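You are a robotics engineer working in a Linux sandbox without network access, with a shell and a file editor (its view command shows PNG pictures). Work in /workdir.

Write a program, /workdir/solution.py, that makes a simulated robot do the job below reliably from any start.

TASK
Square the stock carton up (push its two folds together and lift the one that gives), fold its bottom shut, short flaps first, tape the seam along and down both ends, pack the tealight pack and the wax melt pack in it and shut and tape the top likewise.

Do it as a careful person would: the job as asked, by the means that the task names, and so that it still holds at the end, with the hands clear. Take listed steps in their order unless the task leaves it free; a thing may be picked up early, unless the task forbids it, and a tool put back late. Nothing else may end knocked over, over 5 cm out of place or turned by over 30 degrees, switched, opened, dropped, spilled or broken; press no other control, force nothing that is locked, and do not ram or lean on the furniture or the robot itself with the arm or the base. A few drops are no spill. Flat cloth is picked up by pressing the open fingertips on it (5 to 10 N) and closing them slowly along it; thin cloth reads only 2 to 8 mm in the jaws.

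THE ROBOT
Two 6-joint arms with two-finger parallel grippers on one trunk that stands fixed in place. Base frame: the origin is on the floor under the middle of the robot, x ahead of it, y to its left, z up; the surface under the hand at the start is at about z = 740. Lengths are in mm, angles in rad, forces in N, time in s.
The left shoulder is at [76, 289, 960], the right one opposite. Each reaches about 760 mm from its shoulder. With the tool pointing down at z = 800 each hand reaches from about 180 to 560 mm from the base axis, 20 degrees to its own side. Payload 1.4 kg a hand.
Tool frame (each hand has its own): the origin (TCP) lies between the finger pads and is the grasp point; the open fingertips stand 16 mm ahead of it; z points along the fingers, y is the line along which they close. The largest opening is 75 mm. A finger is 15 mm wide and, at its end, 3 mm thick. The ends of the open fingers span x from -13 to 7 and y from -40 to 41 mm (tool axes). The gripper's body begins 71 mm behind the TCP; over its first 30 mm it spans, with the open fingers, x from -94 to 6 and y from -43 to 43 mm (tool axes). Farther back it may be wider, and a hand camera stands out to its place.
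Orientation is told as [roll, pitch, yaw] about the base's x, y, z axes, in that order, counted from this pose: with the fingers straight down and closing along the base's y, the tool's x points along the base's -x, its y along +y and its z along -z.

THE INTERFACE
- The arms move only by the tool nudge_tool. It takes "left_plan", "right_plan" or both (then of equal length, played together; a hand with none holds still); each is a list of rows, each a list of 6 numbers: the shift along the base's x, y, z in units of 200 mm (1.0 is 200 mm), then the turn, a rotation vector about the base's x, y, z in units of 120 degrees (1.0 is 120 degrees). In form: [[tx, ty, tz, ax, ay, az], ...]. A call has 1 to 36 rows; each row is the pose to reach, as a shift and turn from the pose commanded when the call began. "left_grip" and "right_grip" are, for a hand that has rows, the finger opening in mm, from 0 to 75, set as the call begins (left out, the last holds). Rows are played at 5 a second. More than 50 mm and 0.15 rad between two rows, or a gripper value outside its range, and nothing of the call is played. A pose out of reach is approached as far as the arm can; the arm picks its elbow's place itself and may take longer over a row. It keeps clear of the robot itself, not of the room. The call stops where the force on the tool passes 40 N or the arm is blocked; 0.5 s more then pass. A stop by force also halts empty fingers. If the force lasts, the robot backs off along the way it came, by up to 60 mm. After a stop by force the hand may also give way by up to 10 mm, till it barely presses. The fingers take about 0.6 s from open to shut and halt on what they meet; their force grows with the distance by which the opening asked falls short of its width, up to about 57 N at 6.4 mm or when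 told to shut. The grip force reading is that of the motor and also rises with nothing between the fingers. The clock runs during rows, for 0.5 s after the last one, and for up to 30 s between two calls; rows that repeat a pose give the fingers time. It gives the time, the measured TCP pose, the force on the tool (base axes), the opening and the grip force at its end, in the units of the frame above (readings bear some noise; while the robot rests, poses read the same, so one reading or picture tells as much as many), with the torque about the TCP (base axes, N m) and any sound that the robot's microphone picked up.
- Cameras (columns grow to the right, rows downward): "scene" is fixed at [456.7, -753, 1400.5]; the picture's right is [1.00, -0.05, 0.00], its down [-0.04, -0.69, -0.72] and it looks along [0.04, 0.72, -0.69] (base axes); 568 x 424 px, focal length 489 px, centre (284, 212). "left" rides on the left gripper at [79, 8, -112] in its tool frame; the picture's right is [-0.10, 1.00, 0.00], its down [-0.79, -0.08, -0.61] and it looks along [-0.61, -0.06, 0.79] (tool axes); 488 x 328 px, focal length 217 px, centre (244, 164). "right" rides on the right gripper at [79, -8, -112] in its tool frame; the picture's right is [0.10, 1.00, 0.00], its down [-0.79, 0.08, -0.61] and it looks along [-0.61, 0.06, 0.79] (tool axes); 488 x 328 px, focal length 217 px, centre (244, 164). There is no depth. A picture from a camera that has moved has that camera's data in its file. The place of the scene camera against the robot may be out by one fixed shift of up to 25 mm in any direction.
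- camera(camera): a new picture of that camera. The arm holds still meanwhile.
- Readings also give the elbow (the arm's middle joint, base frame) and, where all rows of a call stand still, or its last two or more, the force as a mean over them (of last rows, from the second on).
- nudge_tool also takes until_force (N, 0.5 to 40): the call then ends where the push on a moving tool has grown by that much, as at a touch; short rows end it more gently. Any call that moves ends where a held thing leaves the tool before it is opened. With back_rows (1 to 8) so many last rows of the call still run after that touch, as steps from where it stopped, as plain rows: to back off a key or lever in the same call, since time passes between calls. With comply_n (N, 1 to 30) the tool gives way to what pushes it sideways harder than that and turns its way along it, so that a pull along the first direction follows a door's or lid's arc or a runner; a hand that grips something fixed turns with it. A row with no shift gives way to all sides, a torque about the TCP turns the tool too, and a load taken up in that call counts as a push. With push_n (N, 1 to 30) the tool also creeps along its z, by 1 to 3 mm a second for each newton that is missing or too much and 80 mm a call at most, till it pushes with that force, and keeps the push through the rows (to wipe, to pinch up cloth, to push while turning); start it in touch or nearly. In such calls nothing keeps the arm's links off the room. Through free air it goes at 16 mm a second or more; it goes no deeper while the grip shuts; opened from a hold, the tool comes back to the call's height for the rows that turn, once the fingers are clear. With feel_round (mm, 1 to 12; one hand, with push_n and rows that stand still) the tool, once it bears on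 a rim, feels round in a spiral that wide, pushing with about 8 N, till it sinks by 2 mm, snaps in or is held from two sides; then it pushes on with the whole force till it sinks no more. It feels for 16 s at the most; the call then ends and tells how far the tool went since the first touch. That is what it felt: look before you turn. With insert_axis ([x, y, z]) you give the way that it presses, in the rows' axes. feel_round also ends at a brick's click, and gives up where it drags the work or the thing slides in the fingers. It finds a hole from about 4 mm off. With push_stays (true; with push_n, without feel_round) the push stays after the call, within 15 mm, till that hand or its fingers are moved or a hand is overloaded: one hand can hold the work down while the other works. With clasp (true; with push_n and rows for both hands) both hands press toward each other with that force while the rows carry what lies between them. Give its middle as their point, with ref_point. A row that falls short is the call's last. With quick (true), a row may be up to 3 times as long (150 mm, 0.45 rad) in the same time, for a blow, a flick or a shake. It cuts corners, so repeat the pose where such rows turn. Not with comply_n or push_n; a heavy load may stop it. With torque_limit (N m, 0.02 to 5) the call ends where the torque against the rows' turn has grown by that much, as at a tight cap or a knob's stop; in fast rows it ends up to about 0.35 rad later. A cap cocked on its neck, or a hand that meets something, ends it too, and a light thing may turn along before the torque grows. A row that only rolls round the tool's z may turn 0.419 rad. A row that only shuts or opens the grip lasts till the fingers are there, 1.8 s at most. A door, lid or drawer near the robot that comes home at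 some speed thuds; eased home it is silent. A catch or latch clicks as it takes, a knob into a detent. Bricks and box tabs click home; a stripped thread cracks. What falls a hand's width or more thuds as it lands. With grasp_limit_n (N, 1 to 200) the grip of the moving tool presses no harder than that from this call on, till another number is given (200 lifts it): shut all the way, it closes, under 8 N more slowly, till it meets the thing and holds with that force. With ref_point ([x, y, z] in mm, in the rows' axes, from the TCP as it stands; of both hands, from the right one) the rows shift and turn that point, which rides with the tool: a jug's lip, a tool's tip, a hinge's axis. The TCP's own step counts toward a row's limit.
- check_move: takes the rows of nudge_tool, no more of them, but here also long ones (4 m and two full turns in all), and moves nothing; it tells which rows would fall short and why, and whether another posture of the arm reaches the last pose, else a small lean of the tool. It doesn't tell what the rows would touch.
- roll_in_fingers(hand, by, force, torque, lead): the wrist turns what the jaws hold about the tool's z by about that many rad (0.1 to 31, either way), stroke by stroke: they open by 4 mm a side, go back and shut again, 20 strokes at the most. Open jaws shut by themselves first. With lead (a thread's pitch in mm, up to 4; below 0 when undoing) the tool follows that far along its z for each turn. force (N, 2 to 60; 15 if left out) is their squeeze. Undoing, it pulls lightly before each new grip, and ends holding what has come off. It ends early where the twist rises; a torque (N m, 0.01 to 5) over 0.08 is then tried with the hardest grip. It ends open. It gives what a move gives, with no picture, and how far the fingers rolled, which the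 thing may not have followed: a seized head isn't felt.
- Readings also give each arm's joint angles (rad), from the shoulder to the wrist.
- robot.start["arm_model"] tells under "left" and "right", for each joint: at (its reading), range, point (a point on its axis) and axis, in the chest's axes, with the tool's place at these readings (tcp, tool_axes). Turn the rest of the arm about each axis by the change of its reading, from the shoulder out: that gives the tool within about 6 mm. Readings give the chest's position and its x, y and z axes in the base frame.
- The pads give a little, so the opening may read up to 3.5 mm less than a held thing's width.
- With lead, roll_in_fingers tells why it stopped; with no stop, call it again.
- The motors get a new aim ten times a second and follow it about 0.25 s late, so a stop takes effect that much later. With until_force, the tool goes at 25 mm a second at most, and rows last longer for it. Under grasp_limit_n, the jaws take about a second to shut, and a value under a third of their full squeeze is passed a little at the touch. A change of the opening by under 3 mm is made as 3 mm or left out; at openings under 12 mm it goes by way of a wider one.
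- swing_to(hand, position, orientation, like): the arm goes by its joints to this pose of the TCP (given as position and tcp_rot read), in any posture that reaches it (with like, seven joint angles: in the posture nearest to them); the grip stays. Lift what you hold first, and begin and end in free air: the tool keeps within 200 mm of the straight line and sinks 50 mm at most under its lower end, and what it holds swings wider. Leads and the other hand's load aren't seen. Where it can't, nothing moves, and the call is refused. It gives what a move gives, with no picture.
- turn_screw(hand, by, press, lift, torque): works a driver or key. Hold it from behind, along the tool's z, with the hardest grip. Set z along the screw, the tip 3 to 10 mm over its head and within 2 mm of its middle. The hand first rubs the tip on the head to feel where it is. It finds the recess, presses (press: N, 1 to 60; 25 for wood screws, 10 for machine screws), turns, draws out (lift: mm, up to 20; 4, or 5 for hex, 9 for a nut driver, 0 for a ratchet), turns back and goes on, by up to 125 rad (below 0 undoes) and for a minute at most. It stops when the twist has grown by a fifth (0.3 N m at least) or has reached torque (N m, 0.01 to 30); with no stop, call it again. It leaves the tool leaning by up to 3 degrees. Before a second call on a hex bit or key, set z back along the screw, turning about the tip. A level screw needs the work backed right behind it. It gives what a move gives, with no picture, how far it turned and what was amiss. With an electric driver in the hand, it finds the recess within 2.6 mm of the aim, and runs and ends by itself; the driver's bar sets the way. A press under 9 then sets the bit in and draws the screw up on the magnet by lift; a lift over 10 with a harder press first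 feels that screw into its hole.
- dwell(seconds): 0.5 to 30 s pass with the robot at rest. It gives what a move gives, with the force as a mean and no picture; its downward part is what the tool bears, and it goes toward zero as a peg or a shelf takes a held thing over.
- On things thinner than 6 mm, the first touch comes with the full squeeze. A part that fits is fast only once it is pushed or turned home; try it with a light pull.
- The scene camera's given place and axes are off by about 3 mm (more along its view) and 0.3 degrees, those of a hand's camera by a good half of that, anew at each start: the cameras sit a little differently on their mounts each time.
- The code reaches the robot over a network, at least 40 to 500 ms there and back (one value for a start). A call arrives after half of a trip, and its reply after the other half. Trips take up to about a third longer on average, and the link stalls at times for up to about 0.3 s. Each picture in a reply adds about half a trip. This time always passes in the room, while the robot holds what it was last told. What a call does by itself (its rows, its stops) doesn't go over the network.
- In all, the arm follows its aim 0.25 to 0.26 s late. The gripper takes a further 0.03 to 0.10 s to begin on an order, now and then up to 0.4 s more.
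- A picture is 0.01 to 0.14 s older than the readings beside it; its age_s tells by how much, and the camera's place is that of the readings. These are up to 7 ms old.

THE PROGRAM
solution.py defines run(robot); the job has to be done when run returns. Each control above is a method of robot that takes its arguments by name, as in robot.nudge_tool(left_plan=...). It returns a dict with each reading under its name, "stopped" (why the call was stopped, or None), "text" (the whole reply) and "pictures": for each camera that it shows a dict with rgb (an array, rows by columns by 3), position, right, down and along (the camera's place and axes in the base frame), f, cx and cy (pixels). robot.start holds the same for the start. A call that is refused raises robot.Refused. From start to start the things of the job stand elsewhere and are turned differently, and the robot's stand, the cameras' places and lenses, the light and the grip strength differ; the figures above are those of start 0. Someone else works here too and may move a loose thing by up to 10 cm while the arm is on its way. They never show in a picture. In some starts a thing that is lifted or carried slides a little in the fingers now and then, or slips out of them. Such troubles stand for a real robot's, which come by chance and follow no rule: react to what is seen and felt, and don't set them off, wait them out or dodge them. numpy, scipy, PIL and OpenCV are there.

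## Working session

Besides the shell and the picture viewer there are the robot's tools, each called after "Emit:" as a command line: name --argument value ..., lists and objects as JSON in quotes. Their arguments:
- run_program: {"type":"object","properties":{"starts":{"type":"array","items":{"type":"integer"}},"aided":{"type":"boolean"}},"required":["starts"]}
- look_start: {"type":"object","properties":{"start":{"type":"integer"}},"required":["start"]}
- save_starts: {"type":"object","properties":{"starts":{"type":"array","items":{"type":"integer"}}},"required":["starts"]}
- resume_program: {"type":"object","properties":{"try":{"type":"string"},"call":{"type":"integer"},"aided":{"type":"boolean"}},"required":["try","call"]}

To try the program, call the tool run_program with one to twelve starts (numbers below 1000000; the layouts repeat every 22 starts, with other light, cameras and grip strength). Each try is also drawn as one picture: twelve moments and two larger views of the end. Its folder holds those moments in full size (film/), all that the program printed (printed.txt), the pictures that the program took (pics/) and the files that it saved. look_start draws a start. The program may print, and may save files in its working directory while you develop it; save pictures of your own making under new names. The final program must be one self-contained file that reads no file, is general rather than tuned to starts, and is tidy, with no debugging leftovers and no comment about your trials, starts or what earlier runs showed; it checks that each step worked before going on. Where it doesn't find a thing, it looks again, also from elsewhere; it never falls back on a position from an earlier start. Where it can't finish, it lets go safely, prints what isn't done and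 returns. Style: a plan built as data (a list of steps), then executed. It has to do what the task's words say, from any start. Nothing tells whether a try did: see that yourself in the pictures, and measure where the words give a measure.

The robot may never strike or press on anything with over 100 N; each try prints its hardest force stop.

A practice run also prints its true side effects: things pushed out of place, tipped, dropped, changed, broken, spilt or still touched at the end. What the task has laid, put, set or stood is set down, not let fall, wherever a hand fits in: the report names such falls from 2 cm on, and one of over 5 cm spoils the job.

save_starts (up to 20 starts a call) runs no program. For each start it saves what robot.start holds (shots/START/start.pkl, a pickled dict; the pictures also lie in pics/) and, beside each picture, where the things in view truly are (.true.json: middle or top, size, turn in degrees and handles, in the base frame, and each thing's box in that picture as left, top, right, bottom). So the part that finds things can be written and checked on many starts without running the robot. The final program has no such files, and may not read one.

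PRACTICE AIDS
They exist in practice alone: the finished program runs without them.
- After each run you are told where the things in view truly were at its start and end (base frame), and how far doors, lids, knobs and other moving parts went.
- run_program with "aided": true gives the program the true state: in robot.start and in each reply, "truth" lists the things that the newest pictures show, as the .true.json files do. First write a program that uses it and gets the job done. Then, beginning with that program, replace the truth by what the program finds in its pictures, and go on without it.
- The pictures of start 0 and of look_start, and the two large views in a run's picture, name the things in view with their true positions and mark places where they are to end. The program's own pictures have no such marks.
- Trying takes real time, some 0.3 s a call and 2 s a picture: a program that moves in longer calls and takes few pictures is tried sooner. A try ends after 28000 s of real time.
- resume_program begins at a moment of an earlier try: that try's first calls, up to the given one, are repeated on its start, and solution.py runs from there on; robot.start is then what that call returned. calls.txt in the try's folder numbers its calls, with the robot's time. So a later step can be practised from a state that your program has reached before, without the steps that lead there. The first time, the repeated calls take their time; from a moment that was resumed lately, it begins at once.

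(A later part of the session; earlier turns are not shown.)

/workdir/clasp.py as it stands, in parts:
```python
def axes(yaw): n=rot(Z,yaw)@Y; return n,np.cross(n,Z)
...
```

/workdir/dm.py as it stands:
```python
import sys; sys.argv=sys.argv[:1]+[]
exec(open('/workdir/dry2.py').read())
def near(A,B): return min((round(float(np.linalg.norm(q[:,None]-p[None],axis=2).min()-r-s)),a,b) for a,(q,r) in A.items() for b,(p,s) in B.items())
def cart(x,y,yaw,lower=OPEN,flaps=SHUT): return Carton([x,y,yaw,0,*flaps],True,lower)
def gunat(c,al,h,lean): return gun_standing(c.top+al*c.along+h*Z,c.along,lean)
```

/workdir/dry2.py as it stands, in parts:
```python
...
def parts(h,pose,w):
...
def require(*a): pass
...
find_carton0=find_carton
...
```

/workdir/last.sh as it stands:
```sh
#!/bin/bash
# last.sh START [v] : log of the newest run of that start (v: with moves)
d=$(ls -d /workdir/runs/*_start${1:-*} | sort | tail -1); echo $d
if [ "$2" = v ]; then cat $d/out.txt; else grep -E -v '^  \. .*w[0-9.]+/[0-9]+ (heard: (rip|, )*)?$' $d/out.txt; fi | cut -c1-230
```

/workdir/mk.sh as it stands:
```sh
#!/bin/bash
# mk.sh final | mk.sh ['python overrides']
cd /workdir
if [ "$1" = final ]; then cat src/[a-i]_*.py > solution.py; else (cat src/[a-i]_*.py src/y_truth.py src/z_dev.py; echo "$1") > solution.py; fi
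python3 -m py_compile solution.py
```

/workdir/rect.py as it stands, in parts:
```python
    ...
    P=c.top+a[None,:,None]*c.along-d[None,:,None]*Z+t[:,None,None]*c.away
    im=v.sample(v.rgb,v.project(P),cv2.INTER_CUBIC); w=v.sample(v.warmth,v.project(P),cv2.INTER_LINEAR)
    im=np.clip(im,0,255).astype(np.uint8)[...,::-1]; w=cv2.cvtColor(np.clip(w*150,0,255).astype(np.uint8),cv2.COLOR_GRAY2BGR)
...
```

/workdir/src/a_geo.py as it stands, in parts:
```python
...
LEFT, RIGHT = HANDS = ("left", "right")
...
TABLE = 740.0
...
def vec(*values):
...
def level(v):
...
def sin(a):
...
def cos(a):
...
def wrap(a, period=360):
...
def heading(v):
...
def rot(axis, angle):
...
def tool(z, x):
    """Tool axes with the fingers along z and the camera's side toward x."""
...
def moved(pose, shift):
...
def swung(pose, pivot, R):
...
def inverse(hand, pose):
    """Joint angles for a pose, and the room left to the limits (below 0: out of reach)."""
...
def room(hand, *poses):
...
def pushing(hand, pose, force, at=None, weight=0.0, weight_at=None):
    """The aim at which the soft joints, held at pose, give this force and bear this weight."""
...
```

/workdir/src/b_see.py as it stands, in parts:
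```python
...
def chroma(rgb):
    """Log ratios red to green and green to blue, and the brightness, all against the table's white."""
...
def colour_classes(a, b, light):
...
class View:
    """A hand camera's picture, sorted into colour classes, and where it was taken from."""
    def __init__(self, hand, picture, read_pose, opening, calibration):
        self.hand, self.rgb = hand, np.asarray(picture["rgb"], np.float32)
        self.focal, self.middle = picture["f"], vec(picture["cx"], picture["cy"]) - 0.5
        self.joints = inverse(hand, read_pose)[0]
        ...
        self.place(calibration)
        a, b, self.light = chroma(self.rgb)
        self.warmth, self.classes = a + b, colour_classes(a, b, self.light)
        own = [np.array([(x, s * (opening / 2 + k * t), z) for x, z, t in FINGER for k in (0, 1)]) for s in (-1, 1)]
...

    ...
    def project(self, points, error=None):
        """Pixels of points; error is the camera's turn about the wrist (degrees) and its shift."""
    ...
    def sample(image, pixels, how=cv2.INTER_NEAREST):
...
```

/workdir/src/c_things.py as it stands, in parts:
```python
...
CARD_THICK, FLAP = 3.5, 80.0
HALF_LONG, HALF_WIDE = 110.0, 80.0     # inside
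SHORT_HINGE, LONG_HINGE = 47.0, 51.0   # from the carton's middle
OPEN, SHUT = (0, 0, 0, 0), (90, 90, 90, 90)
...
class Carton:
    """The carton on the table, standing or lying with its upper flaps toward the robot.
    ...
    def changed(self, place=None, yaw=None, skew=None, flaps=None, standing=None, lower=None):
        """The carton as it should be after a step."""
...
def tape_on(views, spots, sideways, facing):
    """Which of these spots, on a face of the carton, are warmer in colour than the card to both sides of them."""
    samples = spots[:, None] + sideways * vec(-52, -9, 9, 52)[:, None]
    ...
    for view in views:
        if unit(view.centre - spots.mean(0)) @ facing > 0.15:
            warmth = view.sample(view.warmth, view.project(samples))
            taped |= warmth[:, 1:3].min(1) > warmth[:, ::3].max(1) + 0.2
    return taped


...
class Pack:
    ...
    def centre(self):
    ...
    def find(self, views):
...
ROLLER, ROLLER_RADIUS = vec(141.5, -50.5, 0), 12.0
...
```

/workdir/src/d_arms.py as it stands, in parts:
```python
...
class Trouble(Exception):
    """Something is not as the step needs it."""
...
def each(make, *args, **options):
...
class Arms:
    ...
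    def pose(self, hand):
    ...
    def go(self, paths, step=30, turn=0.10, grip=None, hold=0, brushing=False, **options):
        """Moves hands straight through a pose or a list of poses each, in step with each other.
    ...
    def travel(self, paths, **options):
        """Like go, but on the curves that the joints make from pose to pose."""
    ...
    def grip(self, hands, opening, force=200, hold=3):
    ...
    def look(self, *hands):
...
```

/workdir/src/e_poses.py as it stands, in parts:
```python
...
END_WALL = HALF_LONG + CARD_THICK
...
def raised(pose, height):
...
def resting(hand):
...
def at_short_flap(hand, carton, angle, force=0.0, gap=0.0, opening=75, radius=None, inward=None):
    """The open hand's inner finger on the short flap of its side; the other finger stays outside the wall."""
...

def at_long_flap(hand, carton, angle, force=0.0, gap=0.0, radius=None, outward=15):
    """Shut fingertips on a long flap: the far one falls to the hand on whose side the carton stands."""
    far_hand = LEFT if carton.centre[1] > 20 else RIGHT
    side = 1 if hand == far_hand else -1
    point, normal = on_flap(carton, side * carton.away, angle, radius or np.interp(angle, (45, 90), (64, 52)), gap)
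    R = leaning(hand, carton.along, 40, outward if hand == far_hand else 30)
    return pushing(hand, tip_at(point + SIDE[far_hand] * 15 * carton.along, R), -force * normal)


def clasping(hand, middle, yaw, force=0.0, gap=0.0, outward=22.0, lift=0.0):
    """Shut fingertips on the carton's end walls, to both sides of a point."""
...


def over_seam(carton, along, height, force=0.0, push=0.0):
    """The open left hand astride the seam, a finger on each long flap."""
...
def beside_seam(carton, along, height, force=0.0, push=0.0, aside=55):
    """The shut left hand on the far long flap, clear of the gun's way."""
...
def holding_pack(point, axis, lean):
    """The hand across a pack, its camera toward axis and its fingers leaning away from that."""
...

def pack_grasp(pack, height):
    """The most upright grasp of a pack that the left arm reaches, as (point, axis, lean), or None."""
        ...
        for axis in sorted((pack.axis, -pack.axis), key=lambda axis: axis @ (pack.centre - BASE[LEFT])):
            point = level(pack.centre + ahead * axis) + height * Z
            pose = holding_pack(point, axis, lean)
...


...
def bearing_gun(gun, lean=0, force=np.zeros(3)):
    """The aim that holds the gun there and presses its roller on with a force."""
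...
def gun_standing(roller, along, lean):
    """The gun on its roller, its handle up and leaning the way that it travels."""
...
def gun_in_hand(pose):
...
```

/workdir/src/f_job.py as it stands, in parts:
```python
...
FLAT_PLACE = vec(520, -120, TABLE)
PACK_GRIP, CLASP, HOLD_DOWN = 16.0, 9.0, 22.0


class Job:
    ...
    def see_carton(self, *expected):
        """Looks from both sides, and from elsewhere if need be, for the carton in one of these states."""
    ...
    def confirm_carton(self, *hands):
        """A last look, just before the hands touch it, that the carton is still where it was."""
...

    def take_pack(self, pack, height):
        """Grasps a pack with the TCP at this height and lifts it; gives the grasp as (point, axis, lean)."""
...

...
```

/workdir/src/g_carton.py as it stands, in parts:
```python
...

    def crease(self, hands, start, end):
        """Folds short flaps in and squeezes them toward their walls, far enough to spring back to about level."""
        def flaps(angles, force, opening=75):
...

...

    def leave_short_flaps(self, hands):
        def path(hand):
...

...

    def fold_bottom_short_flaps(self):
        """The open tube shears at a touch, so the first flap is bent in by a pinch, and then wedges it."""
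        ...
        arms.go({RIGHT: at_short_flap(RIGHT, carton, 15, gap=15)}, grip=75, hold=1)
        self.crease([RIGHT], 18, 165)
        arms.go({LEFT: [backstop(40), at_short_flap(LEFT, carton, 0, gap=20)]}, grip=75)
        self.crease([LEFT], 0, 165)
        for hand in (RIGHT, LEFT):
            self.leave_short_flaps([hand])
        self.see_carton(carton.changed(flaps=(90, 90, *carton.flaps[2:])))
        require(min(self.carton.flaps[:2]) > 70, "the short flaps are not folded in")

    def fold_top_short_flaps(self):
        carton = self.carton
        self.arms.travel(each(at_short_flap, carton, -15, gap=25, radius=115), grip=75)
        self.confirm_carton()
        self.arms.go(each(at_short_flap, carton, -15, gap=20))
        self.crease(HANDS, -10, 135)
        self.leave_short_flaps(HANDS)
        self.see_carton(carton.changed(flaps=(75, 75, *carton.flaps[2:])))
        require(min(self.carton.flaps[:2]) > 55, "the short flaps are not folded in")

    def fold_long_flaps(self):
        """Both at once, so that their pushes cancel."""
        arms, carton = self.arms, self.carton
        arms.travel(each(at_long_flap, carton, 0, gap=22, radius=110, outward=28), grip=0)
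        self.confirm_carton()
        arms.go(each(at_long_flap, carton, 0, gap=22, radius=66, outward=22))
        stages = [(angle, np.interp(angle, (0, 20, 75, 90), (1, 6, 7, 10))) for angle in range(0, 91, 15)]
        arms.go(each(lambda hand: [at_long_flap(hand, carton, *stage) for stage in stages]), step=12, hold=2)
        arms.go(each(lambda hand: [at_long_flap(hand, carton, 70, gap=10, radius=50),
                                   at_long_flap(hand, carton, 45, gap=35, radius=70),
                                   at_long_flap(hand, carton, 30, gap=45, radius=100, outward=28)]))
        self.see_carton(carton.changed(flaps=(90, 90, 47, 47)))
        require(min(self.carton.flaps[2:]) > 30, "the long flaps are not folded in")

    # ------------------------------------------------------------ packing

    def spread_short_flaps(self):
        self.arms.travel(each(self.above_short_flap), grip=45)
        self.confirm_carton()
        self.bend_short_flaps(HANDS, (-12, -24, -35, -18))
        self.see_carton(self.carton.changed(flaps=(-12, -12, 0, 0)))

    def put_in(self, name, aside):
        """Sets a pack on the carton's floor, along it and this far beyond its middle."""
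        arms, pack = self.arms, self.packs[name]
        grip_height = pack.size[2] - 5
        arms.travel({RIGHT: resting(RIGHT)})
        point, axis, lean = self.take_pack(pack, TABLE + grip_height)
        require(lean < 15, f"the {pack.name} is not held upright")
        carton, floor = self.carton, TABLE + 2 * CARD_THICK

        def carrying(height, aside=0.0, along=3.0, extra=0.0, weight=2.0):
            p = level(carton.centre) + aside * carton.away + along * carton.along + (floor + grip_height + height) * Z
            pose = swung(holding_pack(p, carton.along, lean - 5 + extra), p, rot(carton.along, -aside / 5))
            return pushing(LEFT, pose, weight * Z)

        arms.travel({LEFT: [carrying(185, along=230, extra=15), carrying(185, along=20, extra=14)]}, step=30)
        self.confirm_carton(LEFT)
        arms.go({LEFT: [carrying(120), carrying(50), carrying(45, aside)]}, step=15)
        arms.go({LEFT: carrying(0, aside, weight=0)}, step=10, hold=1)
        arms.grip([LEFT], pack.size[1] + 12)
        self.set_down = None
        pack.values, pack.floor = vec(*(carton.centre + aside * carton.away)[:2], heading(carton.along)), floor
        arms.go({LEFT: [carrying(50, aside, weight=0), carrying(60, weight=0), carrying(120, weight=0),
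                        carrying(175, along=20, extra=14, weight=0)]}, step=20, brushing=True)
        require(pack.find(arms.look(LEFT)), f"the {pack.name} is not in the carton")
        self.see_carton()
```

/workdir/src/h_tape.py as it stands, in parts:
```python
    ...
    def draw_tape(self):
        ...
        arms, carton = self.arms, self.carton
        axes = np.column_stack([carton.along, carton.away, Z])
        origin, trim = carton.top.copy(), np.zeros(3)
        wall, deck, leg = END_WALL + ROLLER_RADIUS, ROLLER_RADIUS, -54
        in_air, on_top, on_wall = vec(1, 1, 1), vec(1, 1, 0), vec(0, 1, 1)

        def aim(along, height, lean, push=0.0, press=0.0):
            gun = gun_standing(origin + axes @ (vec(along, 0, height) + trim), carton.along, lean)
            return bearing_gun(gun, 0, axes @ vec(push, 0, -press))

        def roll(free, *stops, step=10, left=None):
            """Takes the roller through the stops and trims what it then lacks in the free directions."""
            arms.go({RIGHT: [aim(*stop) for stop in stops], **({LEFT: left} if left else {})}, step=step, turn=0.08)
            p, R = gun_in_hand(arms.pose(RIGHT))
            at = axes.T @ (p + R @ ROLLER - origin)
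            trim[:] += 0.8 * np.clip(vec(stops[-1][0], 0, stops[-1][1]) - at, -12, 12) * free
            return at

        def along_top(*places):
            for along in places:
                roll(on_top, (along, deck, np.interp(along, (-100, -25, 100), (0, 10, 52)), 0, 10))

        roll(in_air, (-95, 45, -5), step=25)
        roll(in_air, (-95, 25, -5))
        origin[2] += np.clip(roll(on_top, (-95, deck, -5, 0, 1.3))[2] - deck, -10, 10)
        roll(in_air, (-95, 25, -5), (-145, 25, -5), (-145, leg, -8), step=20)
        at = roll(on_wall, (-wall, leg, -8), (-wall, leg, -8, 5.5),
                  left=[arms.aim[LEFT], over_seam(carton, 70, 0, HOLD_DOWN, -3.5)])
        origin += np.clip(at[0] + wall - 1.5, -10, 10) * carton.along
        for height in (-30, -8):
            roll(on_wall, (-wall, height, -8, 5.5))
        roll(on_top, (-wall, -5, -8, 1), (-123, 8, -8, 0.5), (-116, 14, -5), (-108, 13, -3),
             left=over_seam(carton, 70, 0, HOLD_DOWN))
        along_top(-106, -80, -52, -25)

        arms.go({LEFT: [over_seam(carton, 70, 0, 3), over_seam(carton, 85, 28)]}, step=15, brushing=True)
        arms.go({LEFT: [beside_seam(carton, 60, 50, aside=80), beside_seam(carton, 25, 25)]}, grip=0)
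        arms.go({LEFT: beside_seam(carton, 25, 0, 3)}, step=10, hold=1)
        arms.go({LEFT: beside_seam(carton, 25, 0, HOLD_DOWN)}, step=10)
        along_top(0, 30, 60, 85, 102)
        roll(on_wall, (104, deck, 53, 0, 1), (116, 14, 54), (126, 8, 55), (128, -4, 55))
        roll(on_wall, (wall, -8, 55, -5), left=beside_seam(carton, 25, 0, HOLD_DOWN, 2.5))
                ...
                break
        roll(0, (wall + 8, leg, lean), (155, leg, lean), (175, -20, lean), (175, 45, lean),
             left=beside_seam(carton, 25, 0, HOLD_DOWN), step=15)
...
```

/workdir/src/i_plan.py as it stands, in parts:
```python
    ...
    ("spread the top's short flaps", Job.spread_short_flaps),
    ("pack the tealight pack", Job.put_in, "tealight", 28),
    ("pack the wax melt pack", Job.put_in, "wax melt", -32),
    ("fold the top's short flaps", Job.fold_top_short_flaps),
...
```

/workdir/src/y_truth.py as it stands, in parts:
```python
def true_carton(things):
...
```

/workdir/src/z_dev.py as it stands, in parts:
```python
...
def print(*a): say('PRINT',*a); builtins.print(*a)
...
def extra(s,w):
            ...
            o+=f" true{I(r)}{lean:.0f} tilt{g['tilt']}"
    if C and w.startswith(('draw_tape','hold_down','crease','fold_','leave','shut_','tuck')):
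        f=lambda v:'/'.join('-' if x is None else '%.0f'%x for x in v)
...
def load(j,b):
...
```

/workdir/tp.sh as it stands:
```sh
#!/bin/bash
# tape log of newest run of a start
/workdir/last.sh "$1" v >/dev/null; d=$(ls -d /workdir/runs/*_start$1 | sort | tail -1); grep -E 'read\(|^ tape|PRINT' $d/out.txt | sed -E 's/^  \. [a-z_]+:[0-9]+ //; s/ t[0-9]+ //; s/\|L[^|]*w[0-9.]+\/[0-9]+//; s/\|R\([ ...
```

```bash
cd /workdir
python3 - <<'E'
p='src/h_tape.py'; s=open(p).read()
a=s.index('        axes = np.column_stack'); b=s.index('        roll(0, (wall + 8')
s=s[:a]+'''        axes = np.column_stack([carton.along, carton.away, Z])
        origin, trim = carton.top.copy(), np.zeros(3)
        wall, deck, leg = END_WALL + ROLLER_RADIUS, ROLLER_RADIUS, -54
        in_air, on_top, on_wall = vec(1, 1, 1), vec(1, 0, 0), vec(0, 0, 1)

        def aim(along, height, lean, push=0.0, press=0.0):
            gun = gun_standing(origin + axes @ (vec(along, 0, height) + trim), carton.along, lean)
            return bearing_gun(gun, 0, axes @ vec(push, 0, -press))

        def roll(free, *stops, step=10, left=None):
            """Takes the roller through the stops and trims what it then lacks in the free directions."""
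            arms.go({RIGHT: [aim(*stop) for stop in stops], **({LEFT: left} if left else {})}, step=step, turn=0.08)
            p, R = gun_in_hand(arms.pose(RIGHT))
            at = axes.T @ (p + R @ ROLLER - origin)
            trim[:] += 0.6 * np.clip(vec(stops[-1][0], 0, stops[-1][1]) - at, -10, 10) * free
            return at

        def along_top(*places):
            return [roll(on_top, (along, deck, np.interp(along, (-100, -25, 100), (0, 10, 52)), 0, TOP_PRESS))
                    for along in places][-1]

        roll(in_air, (-150, 0, -8), step=25)
        roll(in_air, (-142, leg, -8), step=15)
        at = roll(on_wall, (-wall, leg, -8), (-wall, leg, -8, WALL_PRESS),
                  left=[arms.aim[LEFT], over_seam(carton, 70, 0, HOLD_DOWN, -4)])
        require(abs(at[0] + wall) < 22, "the roller doesn't meet the carton's end")
        origin += (at[0] + wall - 4) * carton.along
        for height in (-32, -10):
            roll(on_wall, (-wall, height, -8, WALL_PRESS))
        roll(0, (-wall, -8, -8, 1), (-wall, 10, -8), (-116, 21, -5), (-103, 19, -2), left=over_seam(carton, 70, 0, HOLD_DOWN))
        at = along_top(-100)
        require(abs(at[2] - deck) < 16, "the roller doesn't get on top")
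        origin[2] += at[2] - deck + 2
        along_top(-75, -50, -25)

        arms.go({LEFT: [over_seam(carton, 70, 0, 3), over_seam(carton, 85, 28)]}, step=15, brushing=True)
        arms.go({LEFT: [beside_seam(carton, 60, 50, aside=80), beside_seam(carton, 25, 25)]}, grip=0)
        arms.go({LEFT: beside_seam(carton, 25, 0, 3)}, step=10, hold=1)
        arms.go({LEFT: beside_seam(carton, 25, 0, HOLD_DOWN)}, step=10)
        origin += 6 * carton.along
        along_top(0, 28, 55, 80)
        for _ in range(3):
            along_top(100)
            roll(0, (104, deck, 53, 0, 2), (118, 11, 54), (130, 0, 55), (131, -20, 55))
            at = roll(on_wall, (wall - 3, -20, 55), (wall, -22, 55, -WALL_PRESS),
                      left=[arms.aim[LEFT], beside_seam(carton, 25, 0, HOLD_DOWN, 3)])
            if at[2] < -4:
                break
            origin += 10 * carton.along - 4 * Z
            trim[2] = 0
        else:
            raise Trouble("the roller doesn't get round the corner")
        for height in (-38, leg):
            roll(on_wall, (wall, height, 55, -WALL_PRESS))
        arms.heard = ""
        for lean in (46, 39, 32, 25):
            roll(on_wall, (wall, leg, lean, -4.5))
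            if "snap" in arms.heard:
                break
'''+s[b:]
open(p,'w').write(s)
p='src/f_job.py'; s=open(p).read()
s=s.replace("PACK_GRIP, CLASP, HOLD_DOWN = 16.0, 9.0, 22.0","PACK_GRIP, CLASP, HOLD_DOWN = 16.0, 9.0, 22.0\nTOP_PRESS, WALL_PRESS = 10.0, 6.0")
open(p,'w').write(s)
E
./mk.sh "ATTEMPTS=1;LAST=8;RESUME=('051_start9',8);TRUST_TAPE=True"
```

```text
(no output)
```

Emit:
resume_program --try "051_start9" --call 129 --aided true

```text
start 9: the program ran to its end; ended at 390 s after 73 calls; force stops 0; side effects: none; picture: runs/057_start9/film.png
truly, at the start (base frame, mm): stock carton middle [473.0, -70.0, 742.0], turned -90.0 degrees; tealight pack middle [422.0, 255.0, 760.0], turned 95.0 degrees; stock carton inside top [428.0, -70.0, 823.0], turned -90.0 degrees; wax melt pack middle [617.0, 223.0, 758.0], turned -167.0 degrees; blue tape gun middle [502.0, -491.0, 769.0], turned 10.0 degrees; stock carton back bottom flap middle [382.0, -230.0, 751.0], turned to 0.0 degrees (shut 90.0, open 0.0); stock carton back wall middle [473.0, -230.0, 751.0], turned to 178.0 degrees (shut 90.0, open 0.0); stock carton back top flap middle [564.0, -230.0, 751.0], turned to 0.0 degrees (shut 90.0, open 0.0)
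truly, at the end (base frame, mm): stock carton middle [390.0, -84.0, 871.0], turned -88.0 degrees; tealight pack middle [391.0, 412.0, 760.0], turned -180.0 degrees; stock carton inside top [471.0, -82.0, 916.0], turned -88.0 degrees; wax melt pack middle [387.0, 321.0, 758.0], turned 179.0 degrees; stock carton right wall middle [475.0, -197.0, 871.0], turned to 87.6 degrees (shut 90.0, open 0.0); stock carton right bottom flap middle [475.0, -156.0, 914.0], turned to 96.2 degrees (shut 90.0, open 0.0); stock carton front bottom flap middle [430.0, -83.0, 922.0], turned to 90.3 degrees (shut 90.0, open 0.0); stock carton right top flap middle [475.0, -197.0, 784.0], turned to -0.0 degrees (shut 90.0, open 0.0); stock carton back bottom flap middle [513.0, -87.0, 922.0], turned to 90.4 degrees (shut 90.0, open 0.0); blue tape gun middle [423.0, -504.0, 769.0], turned 50.0 degrees; stock carton front top flap middle [390.0, -84.0, 780.0], turned to 0.6 degrees (shut 90.0, open 0.0); stock carton left wall middle [469.0, 27.0, 871.0], turned to 87.6 degrees (shut 90.0, open 0.0); stock carton left bottom flap middle [468.0, -14.0, 916.0], turned to 92.7 degrees (shut 90.0, open 0.0); stock carton left top flap middle [469.0, 26.0, 784.0], turned to 1.2 degrees (shut 90.0, open 0.0)
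truly, parts that move: stock carton back bottom flap turns from 90 (shut) to 0 (open) degrees: 0 at the start, 0 to 90.5 on the way, 90.4 at the end; stock carton back wall turns from 90 (shut) to 0 (open) degrees: 178 at the start, 91.5 to 178 on the way, 92.4 at the end; stock carton back top flap turns from 90 (shut) to 0 (open) degrees: 0 at the start, -0.9 to 1.4 on the way, -0.9 at the end; stock carton right wall turns from 90 (shut) to 0 (open) degrees: 88.4 at the start, 87.6 to 88.5 on the way, 87.6 at the end; stock carton right bottom flap turns from 90 (shut) to 0 (open) degrees: 96.4 at the start, 96.2 to 96.4 on the way, 96.2 at the end; stock carton front bottom flap turns from 90 (shut) to 0 (open) degrees: 47.1 at the start, 47.1 to 90.4 on the way, 90.3 at the end; stock carton right top flap turns from 90 (shut) to 0 (open) degrees: -0 at the start, -0 to -0 on the way, -0 at the end; stock carton left wall turns from 90 (shut) to 0 (open) degrees: 88.4 at the start, 87.6 to 88.5 on the way, 87.6 at the end
```

```bash
cd /workdir && ./tp.sh 9 | sed -E 's/ a88 96.93.90.90//; s/w21.8.5[0-9]//'; python3 rect.py $(ls runs | tail -1) 8 13 14
```

```text
c151 e(4,1,-39) F(15,-1,-2)  read(-146,-0,-5)-9 true(-150,4,-12)-10 tilt89 box(477,-82)56 
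c152 e(-0,1,-31) F(9,-1,-2)  read(-141,1,-49)-9 true(-145,4,-55)-9 tilt90 box(477,-82)56 
c153 e(25,-25,-9) F(8,-4,-4)   read(-116,-3,-56)-10 true(-125,2,-62)-10 tilt89 box(477,-82)56 
c154 e(29,-29,-14) F(4,-5,-6)  read(-116,-4,-36)-10 true(-125,-1,-43)-9 tilt89 box(477,-82)56 rip
c155 e(29,-29,-15) F(9,-4,-6)  read(-116,-4,-12)-10 true(-124,-1,-19)-10 tilt89 box(477,-82)56 rip
c156 e(3,-0,-35) F(11,-1,-1)   read(-100,-1,23)-3 true(-102,3,17)-3 tilt89 box(477,-82)56 
c157 e(4,-2,38) F(6,-1,10)  read(-96,-2,13)-2 true(-99,0,11)-2 tilt89 box(477,-82)56 rip
c158 e(5,-5,40) F(8,-1,6)  read(-78,-5,14)3 true(-83,-3,11)4 tilt89 box(477,-82)56 rip
c159 e(8,-4,44) F(4,-0,5)  read(-49,-4,13)7 true(-54,-1,11)7 tilt89 box(477,-82)56 rip
c160 e(9,-4,48) F(6,0,7)  read(-21,-6,13)10 true(-27,-2,11)11 tilt88 box(477,-82)56 rip
c161 read(-21,-6,13)10 true(-26,-2,11)10 tilt88 box(477,-82)56 
c162 read(-21,-6,13)10 true(-26,-2,11)10 tilt88 box(477,-82)56 
c163 read(-20,-6,13)10 true(-26,-2,11)10 tilt88 box(477,-82)56 
c164 read(-20,-6,13)10 true(-27,-1,11)10 tilt88 box(477,-82)56 
c165 e(11,-3,56) F(1,-2,5)  read(12,-9,13)18 true(4,-2,11)19 tilt88 box(477,-83)56 rip
c166 e(14,-1,61) F(5,1,7)  read(38,-9,12)28 true(29,-1,11)29 tilt88 box(476,-83)56 rip
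c167 e(13,0,59) F(3,1,5)  read(66,-10,11)37 true(54,1,11)39 tilt88 box(476,-83)56 rip
c168 e(12,-0,51) F(2,-2,5)  read(91,-11,9)45 true(80,2,10)47 tilt87 box(476,-83)56 rip
c169 e(11,-1,40) F(2,-1,6)  read(110,-12,8)52 true(97,2,11)54 tilt87 box(476,-83)56 rip
c170 e(-1,-2,-33) F(1,-1,0)  read(149,-1,-13)54 true(139,7,-14)56 tilt89 box(476,-83)56 
c171 e(-17,14,-28) F(-2,2,-0)   read(130,-8,-14)56 true(126,6,-17)57 tilt88 box(476,-84)56 rip
c172 e(-16,14,-24) F(-3,5,-1)  read(130,-6,-30)56 true(125,7,-33)57 tilt89 box(476,-84)56 rip
c173 e(-17,14,-22) F(-5,3,0)  read(130,-6,-48)56 true(127,6,-51)57 tilt89 box(476,-84)56 rip
c174 e(-14,7,-32) F(-2,5,-7)  read(131,-8,-53)47 true(126,4,-58)48 tilt89 box(476,-84)56 
c175 e(-14,8,-35) F(-3,3,-8)  read(130,-6,-51)40 true(127,5,-57)41 tilt89 box(476,-84)56 snap
c176 e(-2,2,-34) F(1,-1,-8)   read(197,0,47)38 true(189,9,41)39 tilt89 box(475,-84)56 
c177 read(197,0,47)38 true(189,8,41)39 tilt89 box(476,-83)56 
c178 e(-1,2,-35) F(2,-1,-7)  read(199,-0,71)38 true(193,6,65)38 tilt89 
c179 e(5,1,-38) F(-15,0,-11)  read(-164,-1,66)-6 true(-164,3,61)-7 tilt88 
 tape [0.95, 0.0, 0.75] []
```

View /workdir/v/a.png

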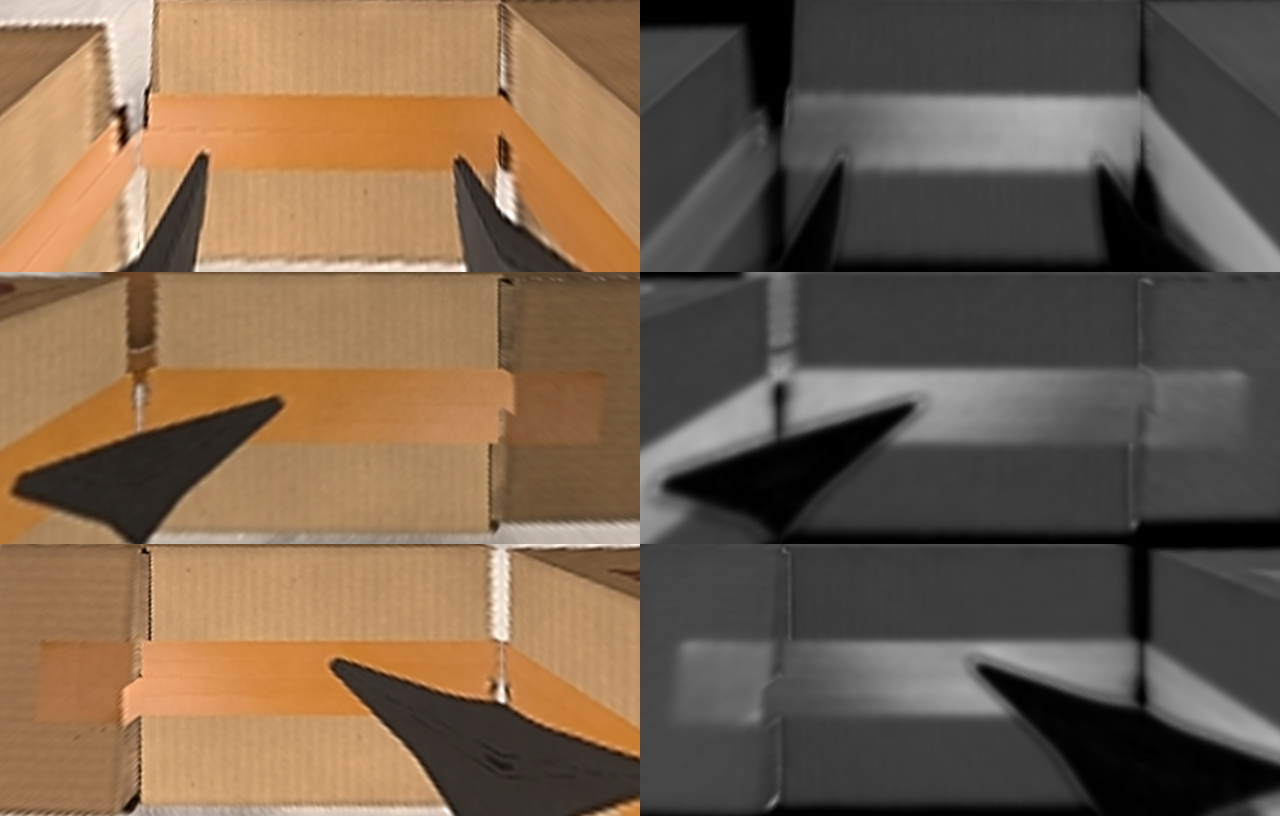

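```bash
cd /workdir && cat > /tmp/t.py <<'E'
import pickle
exec(open('/workdir/dm.py').read())
np.set_printoptions(precision=2,suppress=True,linewidth=200)
L=pickle.load(open('/workdir/runs/057_start9/log.pkl','rb'))
vs=[]
for k in (13,14):
    e=L[k]; p=dict(e['pic']); p['rgb']=cv2.imdecode(p['rgb'],1); vs.append(View(e['cam'],p,e['read'],e['w'],e['cal']))
C=true_carton(e['truth']); c=find_carton0(vs,Carton([*C['c'][:2],wrap(C['yaw'],180),0,*SHUT],True,OPEN))[0]
for v in vs:
    a,b,l=chroma(v.rgb)
    for nm,P in [('top%d'%s,c.top+s*c.along) for s in(-95,0,95)]+[('end%d'%s,c.top+s*113.5*c.along-28*Z) for s in (-1,1)]:
        px=v.project(P+vec(-52,-35,-20,-9,9,20,35,52)[None,:,None]*c.away)
        print(v.hand,nm,v.sample(a,px)[0],v.sample(b,px)[0])
E
python3 /tmp/t.py
```

```text
left top-95 [0.15 0.15 0.33 0.35 0.32 0.07 0.03 0.02] [ 0.24  0.22  0.6   0.74  0.6  -0.01 -0.   -0.03]
left top0 [0.16 0.16 0.34 0.36 0.34 0.31 0.16 0.16] [0.25 0.25 0.65 0.71 0.63 0.52 0.25 0.25]
left top95 [0.16 0.16 0.29 0.28 0.27 0.26 0.16 0.15] [0.24 0.25 0.36 0.33 0.29 0.29 0.24 0.24]
left end-1 [0.15 0.16 0.16 0.22 0.36 0.35 0.05 0.03] [ 0.25  0.25  0.24  0.37  0.78  0.72 -0.02 -0.02]
left end1 [0.19 0.2  0.31 0.31 0.29 0.28 0.19 0.2 ] [0.27 0.27 0.38 0.35 0.33 0.31 0.27 0.28]
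right top-95 [0.16 0.16 0.28 0.27 0.26 0.22 0.15 0.16] [0.25 0.24 0.35 0.29 0.27 0.25 0.25 0.24]
right top0 [0.16 0.16 0.35 0.35 0.36 0.25 0.16 0.17] [0.25 0.25 0.61 0.62 0.67 0.41 0.26 0.25]
right top95 [0.16 0.16 0.34 0.35 0.28 0.03 0.03 0.03] [ 0.25  0.25  0.54  0.57  0.35 -0.01 -0.01  0.  ]
right end-1 [0.19 0.2  0.33 0.32 0.3  0.31 0.19 0.19] [0.27 0.27 0.41 0.38 0.37 0.36 0.27 0.27]
right end1 [0.16 0.16 0.16 0.21 0.35 0.35 0.05 0.04] [ 0.25  0.25  0.25  0.32  0.63  0.62 -0.   -0.  ]
```

```bash
cd /workdir
grep -E "crease|leave_short|bend_short" runs/051_start9/out.txt | cut -c1-130; cat > /tmp/t.py <<'E'
exec(open('/workdir/dm.py').read())
def corner(c,angle,lean,back=0):
    hinge=c.centre+HALF_WIDE*c.away+LONG_HINGE*Z; z=c.along*sin(lean)-Z*cos(lean)
    return swung((hinge+1.75*c.away-88*c.along+62*Z-back*z,tool(z,-Z)),hinge,rot(c.along,-angle))
for xy in((435,85),(450,85),(480,85),(490,110),(490,60)):
  c=cart(*xy,0,SHUT)
  for lean in(45,55,65):
    P=[corner(c,0,lean,60),corner(c,0,lean),corner(c,30,lean),corner(c,62,lean),corner(c,30,lean,60)]
    L=moved(at_short_flap(LEFT,c,100),-20*c.away)
    print(xy,lean,[round(room(RIGHT,p),2) for p in P],np.round(inverse(RIGHT,P[3])[0],1),min(near(parts(LEFT,L,75),parts(RIGHT,p,3)) for p in P))
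E
python3 /tmp/t.py
```

```text
  . bend_short_flaps:1176 c97 t176 |R(440,-174,988) e(-0,1,2) F(4,2,2) w44.6/0 
  . bend_short_flaps:1177 c98 t177 |R(440,-175,987) e(-1,0,1) F(0,0,0) w2.5/56 
  . bend_short_flaps:1179 c99 t180 |R(440,-125,971) e(1,2,3) F(-5,-9,-0) w2.7/57 
  . bend_short_flaps:1180 c100 t182 |R(441,-126,973) e(2,1,4) F(-1,-1,1) w39.8/1 
  . bend_short_flaps:1181 c101 t183 |R(440,-118,1015) e(1,1,2) F(-1,-2,-2) w39.8/0 
  . crease:1193 c104 t191 |R(420,-168,893) e(9,13,11) F(0,2,4) w74.9/0 
  . crease:1195 c105 t192 |R(421,-166,890) e(3,7,7) F(-4,-1,1) w54.9/1 
  . crease:1195 c106 t194 |R(424,-169,888) e(3,7,5) F(-4,-3,0) w35.1/1 
  . crease:1195 c107 t196 |R(427,-172,886) e(3,3,2) F(-1,-1,1) w20.3/2 
  . crease:1193 c109 t202 |L(417,39,892) e(16,-21,17) F(1,-1,4) w75.1/0 
  . crease:1195 c110 t203 |L(417,35,892) e(8,-14,12) F(-5,3,1) w55.1/0 
  . crease:1195 c111 t204 |L(418,38,890) e(5,-12,10) F(-3,3,2) w35.5/1 
  . crease:1195 c112 t206 |L(418,42,888) e(2,-7,5) F(-4,3,0) w20.3/2 
  . leave_short_flaps:1202 c113 t208 |R(426,-164,896) e(2,1,1) F(4,2,1) w75.1/0 
  . leave_short_flaps:1203 c114 t210 |R(427,-237,1011) e(1,-0,2) F(-4,2,-2) w75.1/0 
  . leave_short_flaps:1202 c115 t211 |L(419,35,898) e(2,-3,3) F(4,-4,1) w75.1/0 
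  . leave_short_flaps:1203 c116 t213 |L(415,107,1010) e(0,-1,1) F(5,-2,1) w75.1/0 
(435, 85) 45 [np.float64(0.27), np.float64(0.33), np.float64(1.0), np.float64(0.58), np.float64(0.95)] [ 0.7  0.5  2.4 -1.   1.4 -1.3] (131, 'fing', 'fing')
(435, 85) 55 [np.float64(0.5), np.float64(0.55), np.float64(0.9), np.float64(0.49), np.float64(0.82)] [ 0.6  0.5  2.4 -1.   1.1 -1.3] (136, 'fing', 'tip')
(435, 85) 65 [np.float64(0.46), np.float64(0.52), np.float64(0.7), np.float64(0.4), np.float64(0.6)] [ 0.5  0.6  2.4 -1.1  0.9 -1.3] (135, 'fing', 'tip')
(450, 85) 45 [np.float64(0.13), np.float64(0.19), np.float64(0.99), np.float64(0.61), np.float64(0.94)] [ 0.6  0.5  2.3 -0.9  1.4 -1.3] (131, 'fing', 'fing')
(450, 85) 55 [np.float64(0.36), np.float64(0.41), np.float64(0.88), np.float64(0.52), np.float64(0.81)] [ 0.6  0.6  2.3 -1.   1.1 -1.3] (136, 'fing', 'tip')
(450, 85) 65 [np.float64(0.45), np.float64(0.51), np.float64(0.69), np.float64(0.44), np.float64(0.59)] [ 0.5  0.6  2.3 -1.1  0.9 -1.3] (135, 'fing', 'tip')
(480, 85) 45 [np.float64(-0.14), np.float64(-0.08), np.float64(0.96), np.float64(0.67), np.float64(0.91)] [ 0.6  0.6  2.2 -0.9  1.3 -1.3] (131, 'fing', 'fing')
(480, 85) 55 [np.float64(0.08), np.float64(0.13), np.float64(0.86), np.float64(0.59), np.float64(0.79)] [ 0.5  0.6  2.2 -0.9  1.1 -1.3] (136, 'fing', 'tip')
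(480, 85) 65 [np.float64(0.3), np.float64(0.34), np.float64(0.67), np.float64(0.52), np.float64(0.58)] [ 0.4  0.7  2.2 -1.   0.9 -1.3] (135, 'fing', 'tip')
(490, 110) 45 [np.float64(-0.28), np.float64(-0.24), np.float64(0.99), np.float64(0.72), np.float64(0.94)] [ 0.6  0.6  2.1 -0.8  1.4 -1.3] (131, 'fing', 'fing')
(490, 110) 55 [np.float64(-0.04), np.float64(-0.02), np.float64(0.89), np.float64(0.64), np.float64(0.83)] [ 0.6  0.7  2.1 -0.9  1.1 -1.3] (136, 'fing', 'tip')
(490, 110) 65 [np.float64(0.2), np.float64(0.21), np.float64(0.7), np.float64(0.57), np.float64(0.62)] [ 0.5  0.7  2.1 -1.   0.9 -1.3] (135, 'fing', 'tip')
(490, 60) 45 [np.float64(-0.19), np.float64(-0.11), np.float64(0.92), np.float64(0.67), np.float64(0.85)] [ 0.5  0.6  2.2 -0.9  1.3 -1.3] (131, 'fing', 'fing')
(490, 60) 55 [np.float64(-0.0), np.float64(0.07), np.float64(0.82), np.float64(0.6), np.float64(0.75)] [ 0.4  0.6  2.2 -0.9  1.  -1.3] (136, 'fing', 'tip')
(490, 60) 65 [np.float64(0.18), np.float64(0.27), np.float64(0.62), np.float64(0.54), np.float64(0.53)] [ 0.4  0.7  2.2 -1.   0.8 -1.3] (135, 'fing', 'tip')
```

```bash
cd /workdir && python3 - <<'E'
p='src/e_poses.py'; s=open(p).read()
s=s.replace('''def clasping(''','''def at_far_corner(carton, angle, back=0.0):
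    """The right hand, from beyond the carton's end, on both faces of the far long flap."""
    hinge = carton.centre + HALF_WIDE * carton.away + LONG_HINGE * Z
    z = carton.along * sin(68) - Z * cos(68)
    p = hinge + CARD_THICK / 2 * carton.away - 88 * carton.along + 58 * Z - back * z
    return swung((p, tool(z, -Z)), hinge, rot(carton.along, -angle))


def clasping(''')
open(p,'w').write(s)

p='src/g_carton.py'; s=open(p).read()
a=s.index('    def crease('); b=s.index('    def leave_short_flaps')
s=s[:a]+'''    def push_short_flaps(self, hands, start):
        def path(hand):
            return [at_short_flap(hand, self.carton, angle, min(5.5, 1 + (angle - start) / 4.5))
                    for angle in (*np.linspace(start, 55, 5), 70, 85, 100, 115)]

        self.arms.go({hand: path(hand) for hand in hands}, step=12, hold=1)

    def crease(self, hand):
        """Squeezes a short flap toward its wall, far enough for it to spring back to about level."""
        for angle, force, opening in [(130, 3, 55), (150, 2, 35), (165, 1, 20)]:
            self.arms.go({hand: at_short_flap(hand, self.carton, angle, force, opening=opening)},
                         step=8, hold=2, grip=opening, brushing=True, grasp_limit_n=22)

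'''+s[b:]
a=s.index('    def leave_short_flaps'); b=s.index('    def fold_bottom_short_flaps')
s=s[:a]+'''    def leave_short_flap(self, hand):
        carton = self.carton
        self.arms.go({hand: at_short_flap(hand, carton, 122)}, step=10, grip=75, brushing=True, grasp_limit_n=200)
        self.arms.go({hand: [at_short_flap(hand, carton, 90), at_short_flap(hand, carton, 60, gap=15),
                             at_short_flap(hand, carton, 0, gap=20, radius=100)]}, brushing=True)

'''+s[b:]
s=s.replace('''        self.crease([RIGHT], 18, 165)
''','''        self.push_short_flaps([RIGHT], 18)
        self.crease(RIGHT)
''').replace('''        self.crease([LEFT], 0, 165)
        for hand in (RIGHT, LEFT):
            self.leave_short_flaps([hand])
''','''        self.push_short_flaps([LEFT], 0)
        self.crease(LEFT)
        self.leave_short_flap(RIGHT)
        self.leave_short_flap(LEFT)
''')
a=s.index('    def fold_top_short_flaps'); b=s.index('    # ------------------------------------------------------------ packing')
s=s[:a]+'''    def fold_top_short_flaps(self):
        """The packs keep the left flap from being creased, so it is held down till the far flap lies over it."""
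        arms, carton = self.arms, self.carton
        arms.travel(each(at_short_flap, carton, -15, gap=25, radius=115), grip=75)
        self.confirm_carton()
        arms.go(each(at_short_flap, carton, -15, gap=20))
        self.push_short_flaps(HANDS, -10)
        holding = moved(at_short_flap(LEFT, carton, 102, 4), -18 * carton.away)
        arms.go({LEFT: holding}, step=10)
        self.crease(RIGHT)
        self.leave_short_flap(RIGHT)
        arms.travel({RIGHT: raised(at_far_corner(carton, 10, 70), 25)}, grip=55)
        arms.go({RIGHT: [at_far_corner(carton, 0, 55), at_far_corner(carton, 0)]}, step=15, hold=1)
        arms.grip([RIGHT], 0)
        require(arms.opening(RIGHT) > 1, "the far flap is not in the fingers")
        arms.go({RIGHT: [at_far_corner(carton, angle) for angle in (15, 30, 45, 56, 66, 38)]}, step=10, turn=0.08, brushing=True)
        arms.grip([RIGHT], 30)
        arms.go({RIGHT: at_far_corner(carton, 32, 70), LEFT: raised(holding, 105)}, step=20, brushing=True)
        self.see_carton(carton.changed(flaps=(88, 90, 0, 32)))
        require(min(self.carton.flaps[:2]) > 70 and self.carton.flaps[3] > 18, "the flaps don't stay folded in")

    def fold_long_flaps(self):
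        """Both at once, so that their pushes cancel."""
        arms, carton = self.arms, self.carton

        def tip(hand, share, force=0.0, **options):
            start = np.clip(carton.flaps[3 if hand == far_hand(carton) else 2] - 5, 0, 45)
            return at_long_flap(hand, carton, start + (90 - start) * share, force, **options)

        arms.travel(each(tip, 0, gap=22, radius=110, outward=28), grip=0)
        self.confirm_carton()
        arms.go(each(tip, 0, gap=22, radius=66, outward=22))
        stages = zip(np.linspace(0, 1, 7), (1, 5, 6, 6, 7, 7, 10))
        arms.go(dict(zip(HANDS, map(list, zip(*[(tip(LEFT, *stage), tip(RIGHT, *stage)) for stage in stages])))), step=12, hold=2)
        arms.go(each(lambda hand: [at_long_flap(hand, carton, 70, gap=10, radius=50),
                                   at_long_flap(hand, carton, 45, gap=35, radius=70),
                                   at_long_flap(hand, carton, 30, gap=45, radius=100, outward=28)]))
        self.see_carton(carton.changed(flaps=(90, 90, 47, 47)))
        require(min(self.carton.flaps[2:]) > 30, "the long flaps are not folded in")

'''+s[b:]
s=s.replace('''        stages = zip(np.linspace(0, 1, 7), (1, 5, 6, 6, 7, 7, 10))
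        arms.go(dict(zip(HANDS, map(list, zip(*[(tip(LEFT, *stage), tip(RIGHT, *stage)) for stage in stages])))), step=12, hold=2)
''','''        forces = (1, 5, 6, 6, 7, 7, 10)
        arms.go(each(lambda hand: [tip(hand, k / 6, force) for k, force in enumerate(forces)]), step=12, hold=2)
''')
a=s.index('    def put_in(')
s=s[:a]+'''    def put_in(self, name, aside):
        """Sets a pack on the carton's floor, this far beyond its middle and toward the left, clear of the right flap."""
        arms, pack = self.arms, self.packs[name]
        grip_height, off_middle = pack.size[2] - 4, (pack.size[0] - 95) / 3
        arms.travel({RIGHT: resting(RIGHT)})
        point, axis, lean = self.take_pack(pack, TABLE + grip_height, -off_middle)
        require(lean < 15, f"the {pack.name} is not held upright")
        carton, floor = self.carton, TABLE + 2 * CARD_THICK

        def carrying(height, aside=0.0, along=16.0, extra=0.0, weight=2.0):
            p = level(carton.centre) + aside * carton.away + along * carton.along + (floor + grip_height + height) * Z
            pose = swung(holding_pack(p, carton.along, lean - 3 + extra), p, rot(carton.along, -aside / 3.5))
            return pushing(LEFT, pose, weight * Z)

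        arms.travel({LEFT: [carrying(185, along=230, extra=15), carrying(185, along=10, extra=14)]}, step=30)
        self.confirm_carton(LEFT)
        arms.go({LEFT: [carrying(145, along=-off_middle, extra=5), carrying(85, along=0), carrying(50, along=10),
                        carrying(48, aside)]}, step=15)
        arms.go({LEFT: carrying(2, aside, weight=0)}, step=10, hold=1)
        arms.grip([LEFT], pack.size[1] + 10)
        self.set_down = None
        place = carton.centre + aside * carton.away + (16 + off_middle) * carton.along
        pack.values, pack.floor = vec(*place[:2], heading(carton.along)), floor
        arms.go({LEFT: [carrying(50, aside, weight=0), carrying(60, along=5, weight=0), carrying(120, along=5, weight=0),
                        carrying(175, along=20, extra=14, weight=0)]}, step=20, brushing=True)
        require(pack.find(arms.look(LEFT)), f"the {pack.name} is not in the carton")
        self.see_carton()
'''
open(p,'w').write(s)

p='src/e_poses.py'; s=open(p).read()
s=s.replace('''def at_long_flap(hand, carton, angle, force=0.0, gap=0.0, radius=None, outward=15):
    """Shut fingertips on a long flap: the far one falls to the hand on whose side the carton stands."""
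    far_hand = LEFT if carton.centre[1] > 20 else RIGHT
    side = 1 if hand == far_hand else -1
''','''def far_hand(carton):
    """The far long flap falls to the hand on whose side the carton stands."""
    return LEFT if carton.centre[1] > 20 else RIGHT


def at_long_flap(hand, carton, angle, force=0.0, gap=0.0, radius=None, outward=15):
    """Shut fingertips on the hand's long flap."""
    side = 1 if hand == far_hand(carton) else -1
''').replace("outward if hand == far_hand else 30","outward if side > 0 else 30").replace("SIDE[far_hand] * 15","SIDE[far_hand(carton)] * 15")
s=s.replace('def pack_grasp(pack, height):','def pack_grasp(pack, height, shift=0.0):').replace('pack.centre + ahead * axis','pack.centre + (ahead + shift) * axis')
open(p,'w').write(s)
p='src/f_job.py'; s=open(p).read()
s=s.replace('def take_pack(self, pack, height):','def take_pack(self, pack, height, shift=0.0):').replace('pack_grasp(pack, height)','pack_grasp(pack, height, shift)')
open(p,'w').write(s)
p='src/b_see.py'; s=open(p).read()
s=s.replace("        a, b, self.light = chroma(self.rgb)\n        self.warmth, self.classes = a + b, colour_classes(a, b, self.light)","        self.redness, yellowness, self.light = chroma(self.rgb)\n        self.classes = colour_classes(self.redness, yellowness, self.light)")
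open(p,'w').write(s)
p='src/c_things.py'; s=open(p).read()
s=s.replace("are warmer in colour than","are redder than").replace("warmth = view.sample(view.warmth, view.project(samples))","red = view.sample(view.redness, view.project(samples))").replace("warmth[:, 1:3].min(1) > warmth[:, ::3].max(1) + 0.2","red[:, 1:3].min(1) > np.maximum(red[:, ::3].max(1), 0.1) + 0.055")
open(p,'w').write(s)
p='src/i_plan.py'; s=open(p).read()
s=s.replace('"tealight", 28','"tealight", 31').replace('"wax melt", -32','"wax melt", -29')
open(p,'w').write(s)
E
sed -i 's/v.warmth/v.redness*2.5/' rect.py; sed -i "s/'crease','fold_','leave','shut_','tuck'/'crease','fold_top','fold_long','leave','push_short','put_in'/" src/z_dev.py
GAP=55 python3 dry2.py 9 4 | grep -E '^[0-9]+ +(1[0-9]) |calls' | cut -c1-220
```

```text
9 10 stand_up:arms.travel(each(pinch, 0, 30, 156, 15, centre=here)) {'l tip-carton': 8, 'r tip-carton': 5, 'l fing-carton': 8, 'r fing-carton': 1}
9 14 sc:def moved(pose, shift): {'r tip-carton': 10}
9 15 fold_long_flaps:arms.travel(each(tip, 0, gap=22, radius=110, outward=28), gr {'arms': 44}
9 15 fold_long_flaps:arms.go(each(lambda hand: [tip(hand, k / 6, force) for k, fo {'arms': 35}
9 16 draw_tape:arms.go({LEFT: [over_seam(carton, 70, 0, 3), over_seam(carto {'arms': 6}
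9 16 draw_tape:arms.go({LEFT: [beside_seam(carton, 60, 50, aside=80), besid {'arms': 19}
9 16 draw_tape:along_top(0, 28, 55, 80) {'r body-platform': 6}
9 16 draw_tape:along_top(100) {'r body-platform': -12, 'r fing-platform': 5, 'r rod-platform': 5}
9 16 draw_tape:roll(0, (104, deck, 53, 0, 2), (118, 11, 54), (130, 0, 55),  {'r body-platform': -7, 'r rod-platform': 0, 'r cam-platform': 11, 'r fing-platform': 13, 'r motor-platform': 6}
9 16 draw_tape:at = roll(on_wall, (wall - 3, -20, 55), (wall, -22, 55, -WAL {'r reachq3-': 2, 'r fing-platform': 7, 'r body-platform': -14, 'r rod-platform': 3, 'r motor-platform': 1, 'r wrist-platform': 8, 'r fore-platf
9 16 draw_tape:roll(on_wall, (wall, height, 55, -WALL_PRESS)) {'r reachq3-': 0, 'r fing-platform': -7, 'r body-platform': -26, 'r rod-platform': -10, 'r wrist-platform': -14, 'r motor-platform': -22, 'r fore-platform': -
9 16 draw_tape:roll(on_wall, (wall, leg, lean, -4.5)) {'r reachq3-': -5, 'r fing-platform': -2, 'r body-platform': -30, 'r rod-platform': -12, 'r wrist-platform': -19, 'r motor-platform': -27, 'r fore-platform': -17}
9 16 draw_tape:roll(on_wall, (wall, leg, lean, -4.5)) {'r reachq3-': -2, 'r body-platform': 9, 'r motor-platform': 5}
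9 16 draw_tape:roll(on_wall, (wall, leg, lean, -4.5)) {'r reachq3-': -1}
9 16 draw_tape:roll(0, (wall + 8, leg, lean), (155, leg, lean), (175, -20,  {'r reachq3-': -3}
9 calls 287 rows 2602
4 12 put_in:arms.travel({LEFT: [carrying(185, along=230, extra=15), carr {'l reachq3+': -8}
4 12 put_in:arms.go({LEFT: [carrying(145, along=-off_middle, extra=5), c {'l reachq3+': -19}
4 12 put_in:arms.go({LEFT: [carrying(50, aside, weight=0), carrying(60,  {'l reachq3+': -1}
4 13 put_in:arms.travel({LEFT: [carrying(185, along=230, extra=15), carr {'l reachq3+': -5}
4 13 put_in:arms.go({LEFT: [carrying(145, along=-off_middle, extra=5), c {'l reachq3+': -5}
4 13 put_in:arms.go({LEFT: [carrying(50, aside, weight=0), carrying(60,  {'l reachq3+': 1}
4 calls 296 rows 2750
```

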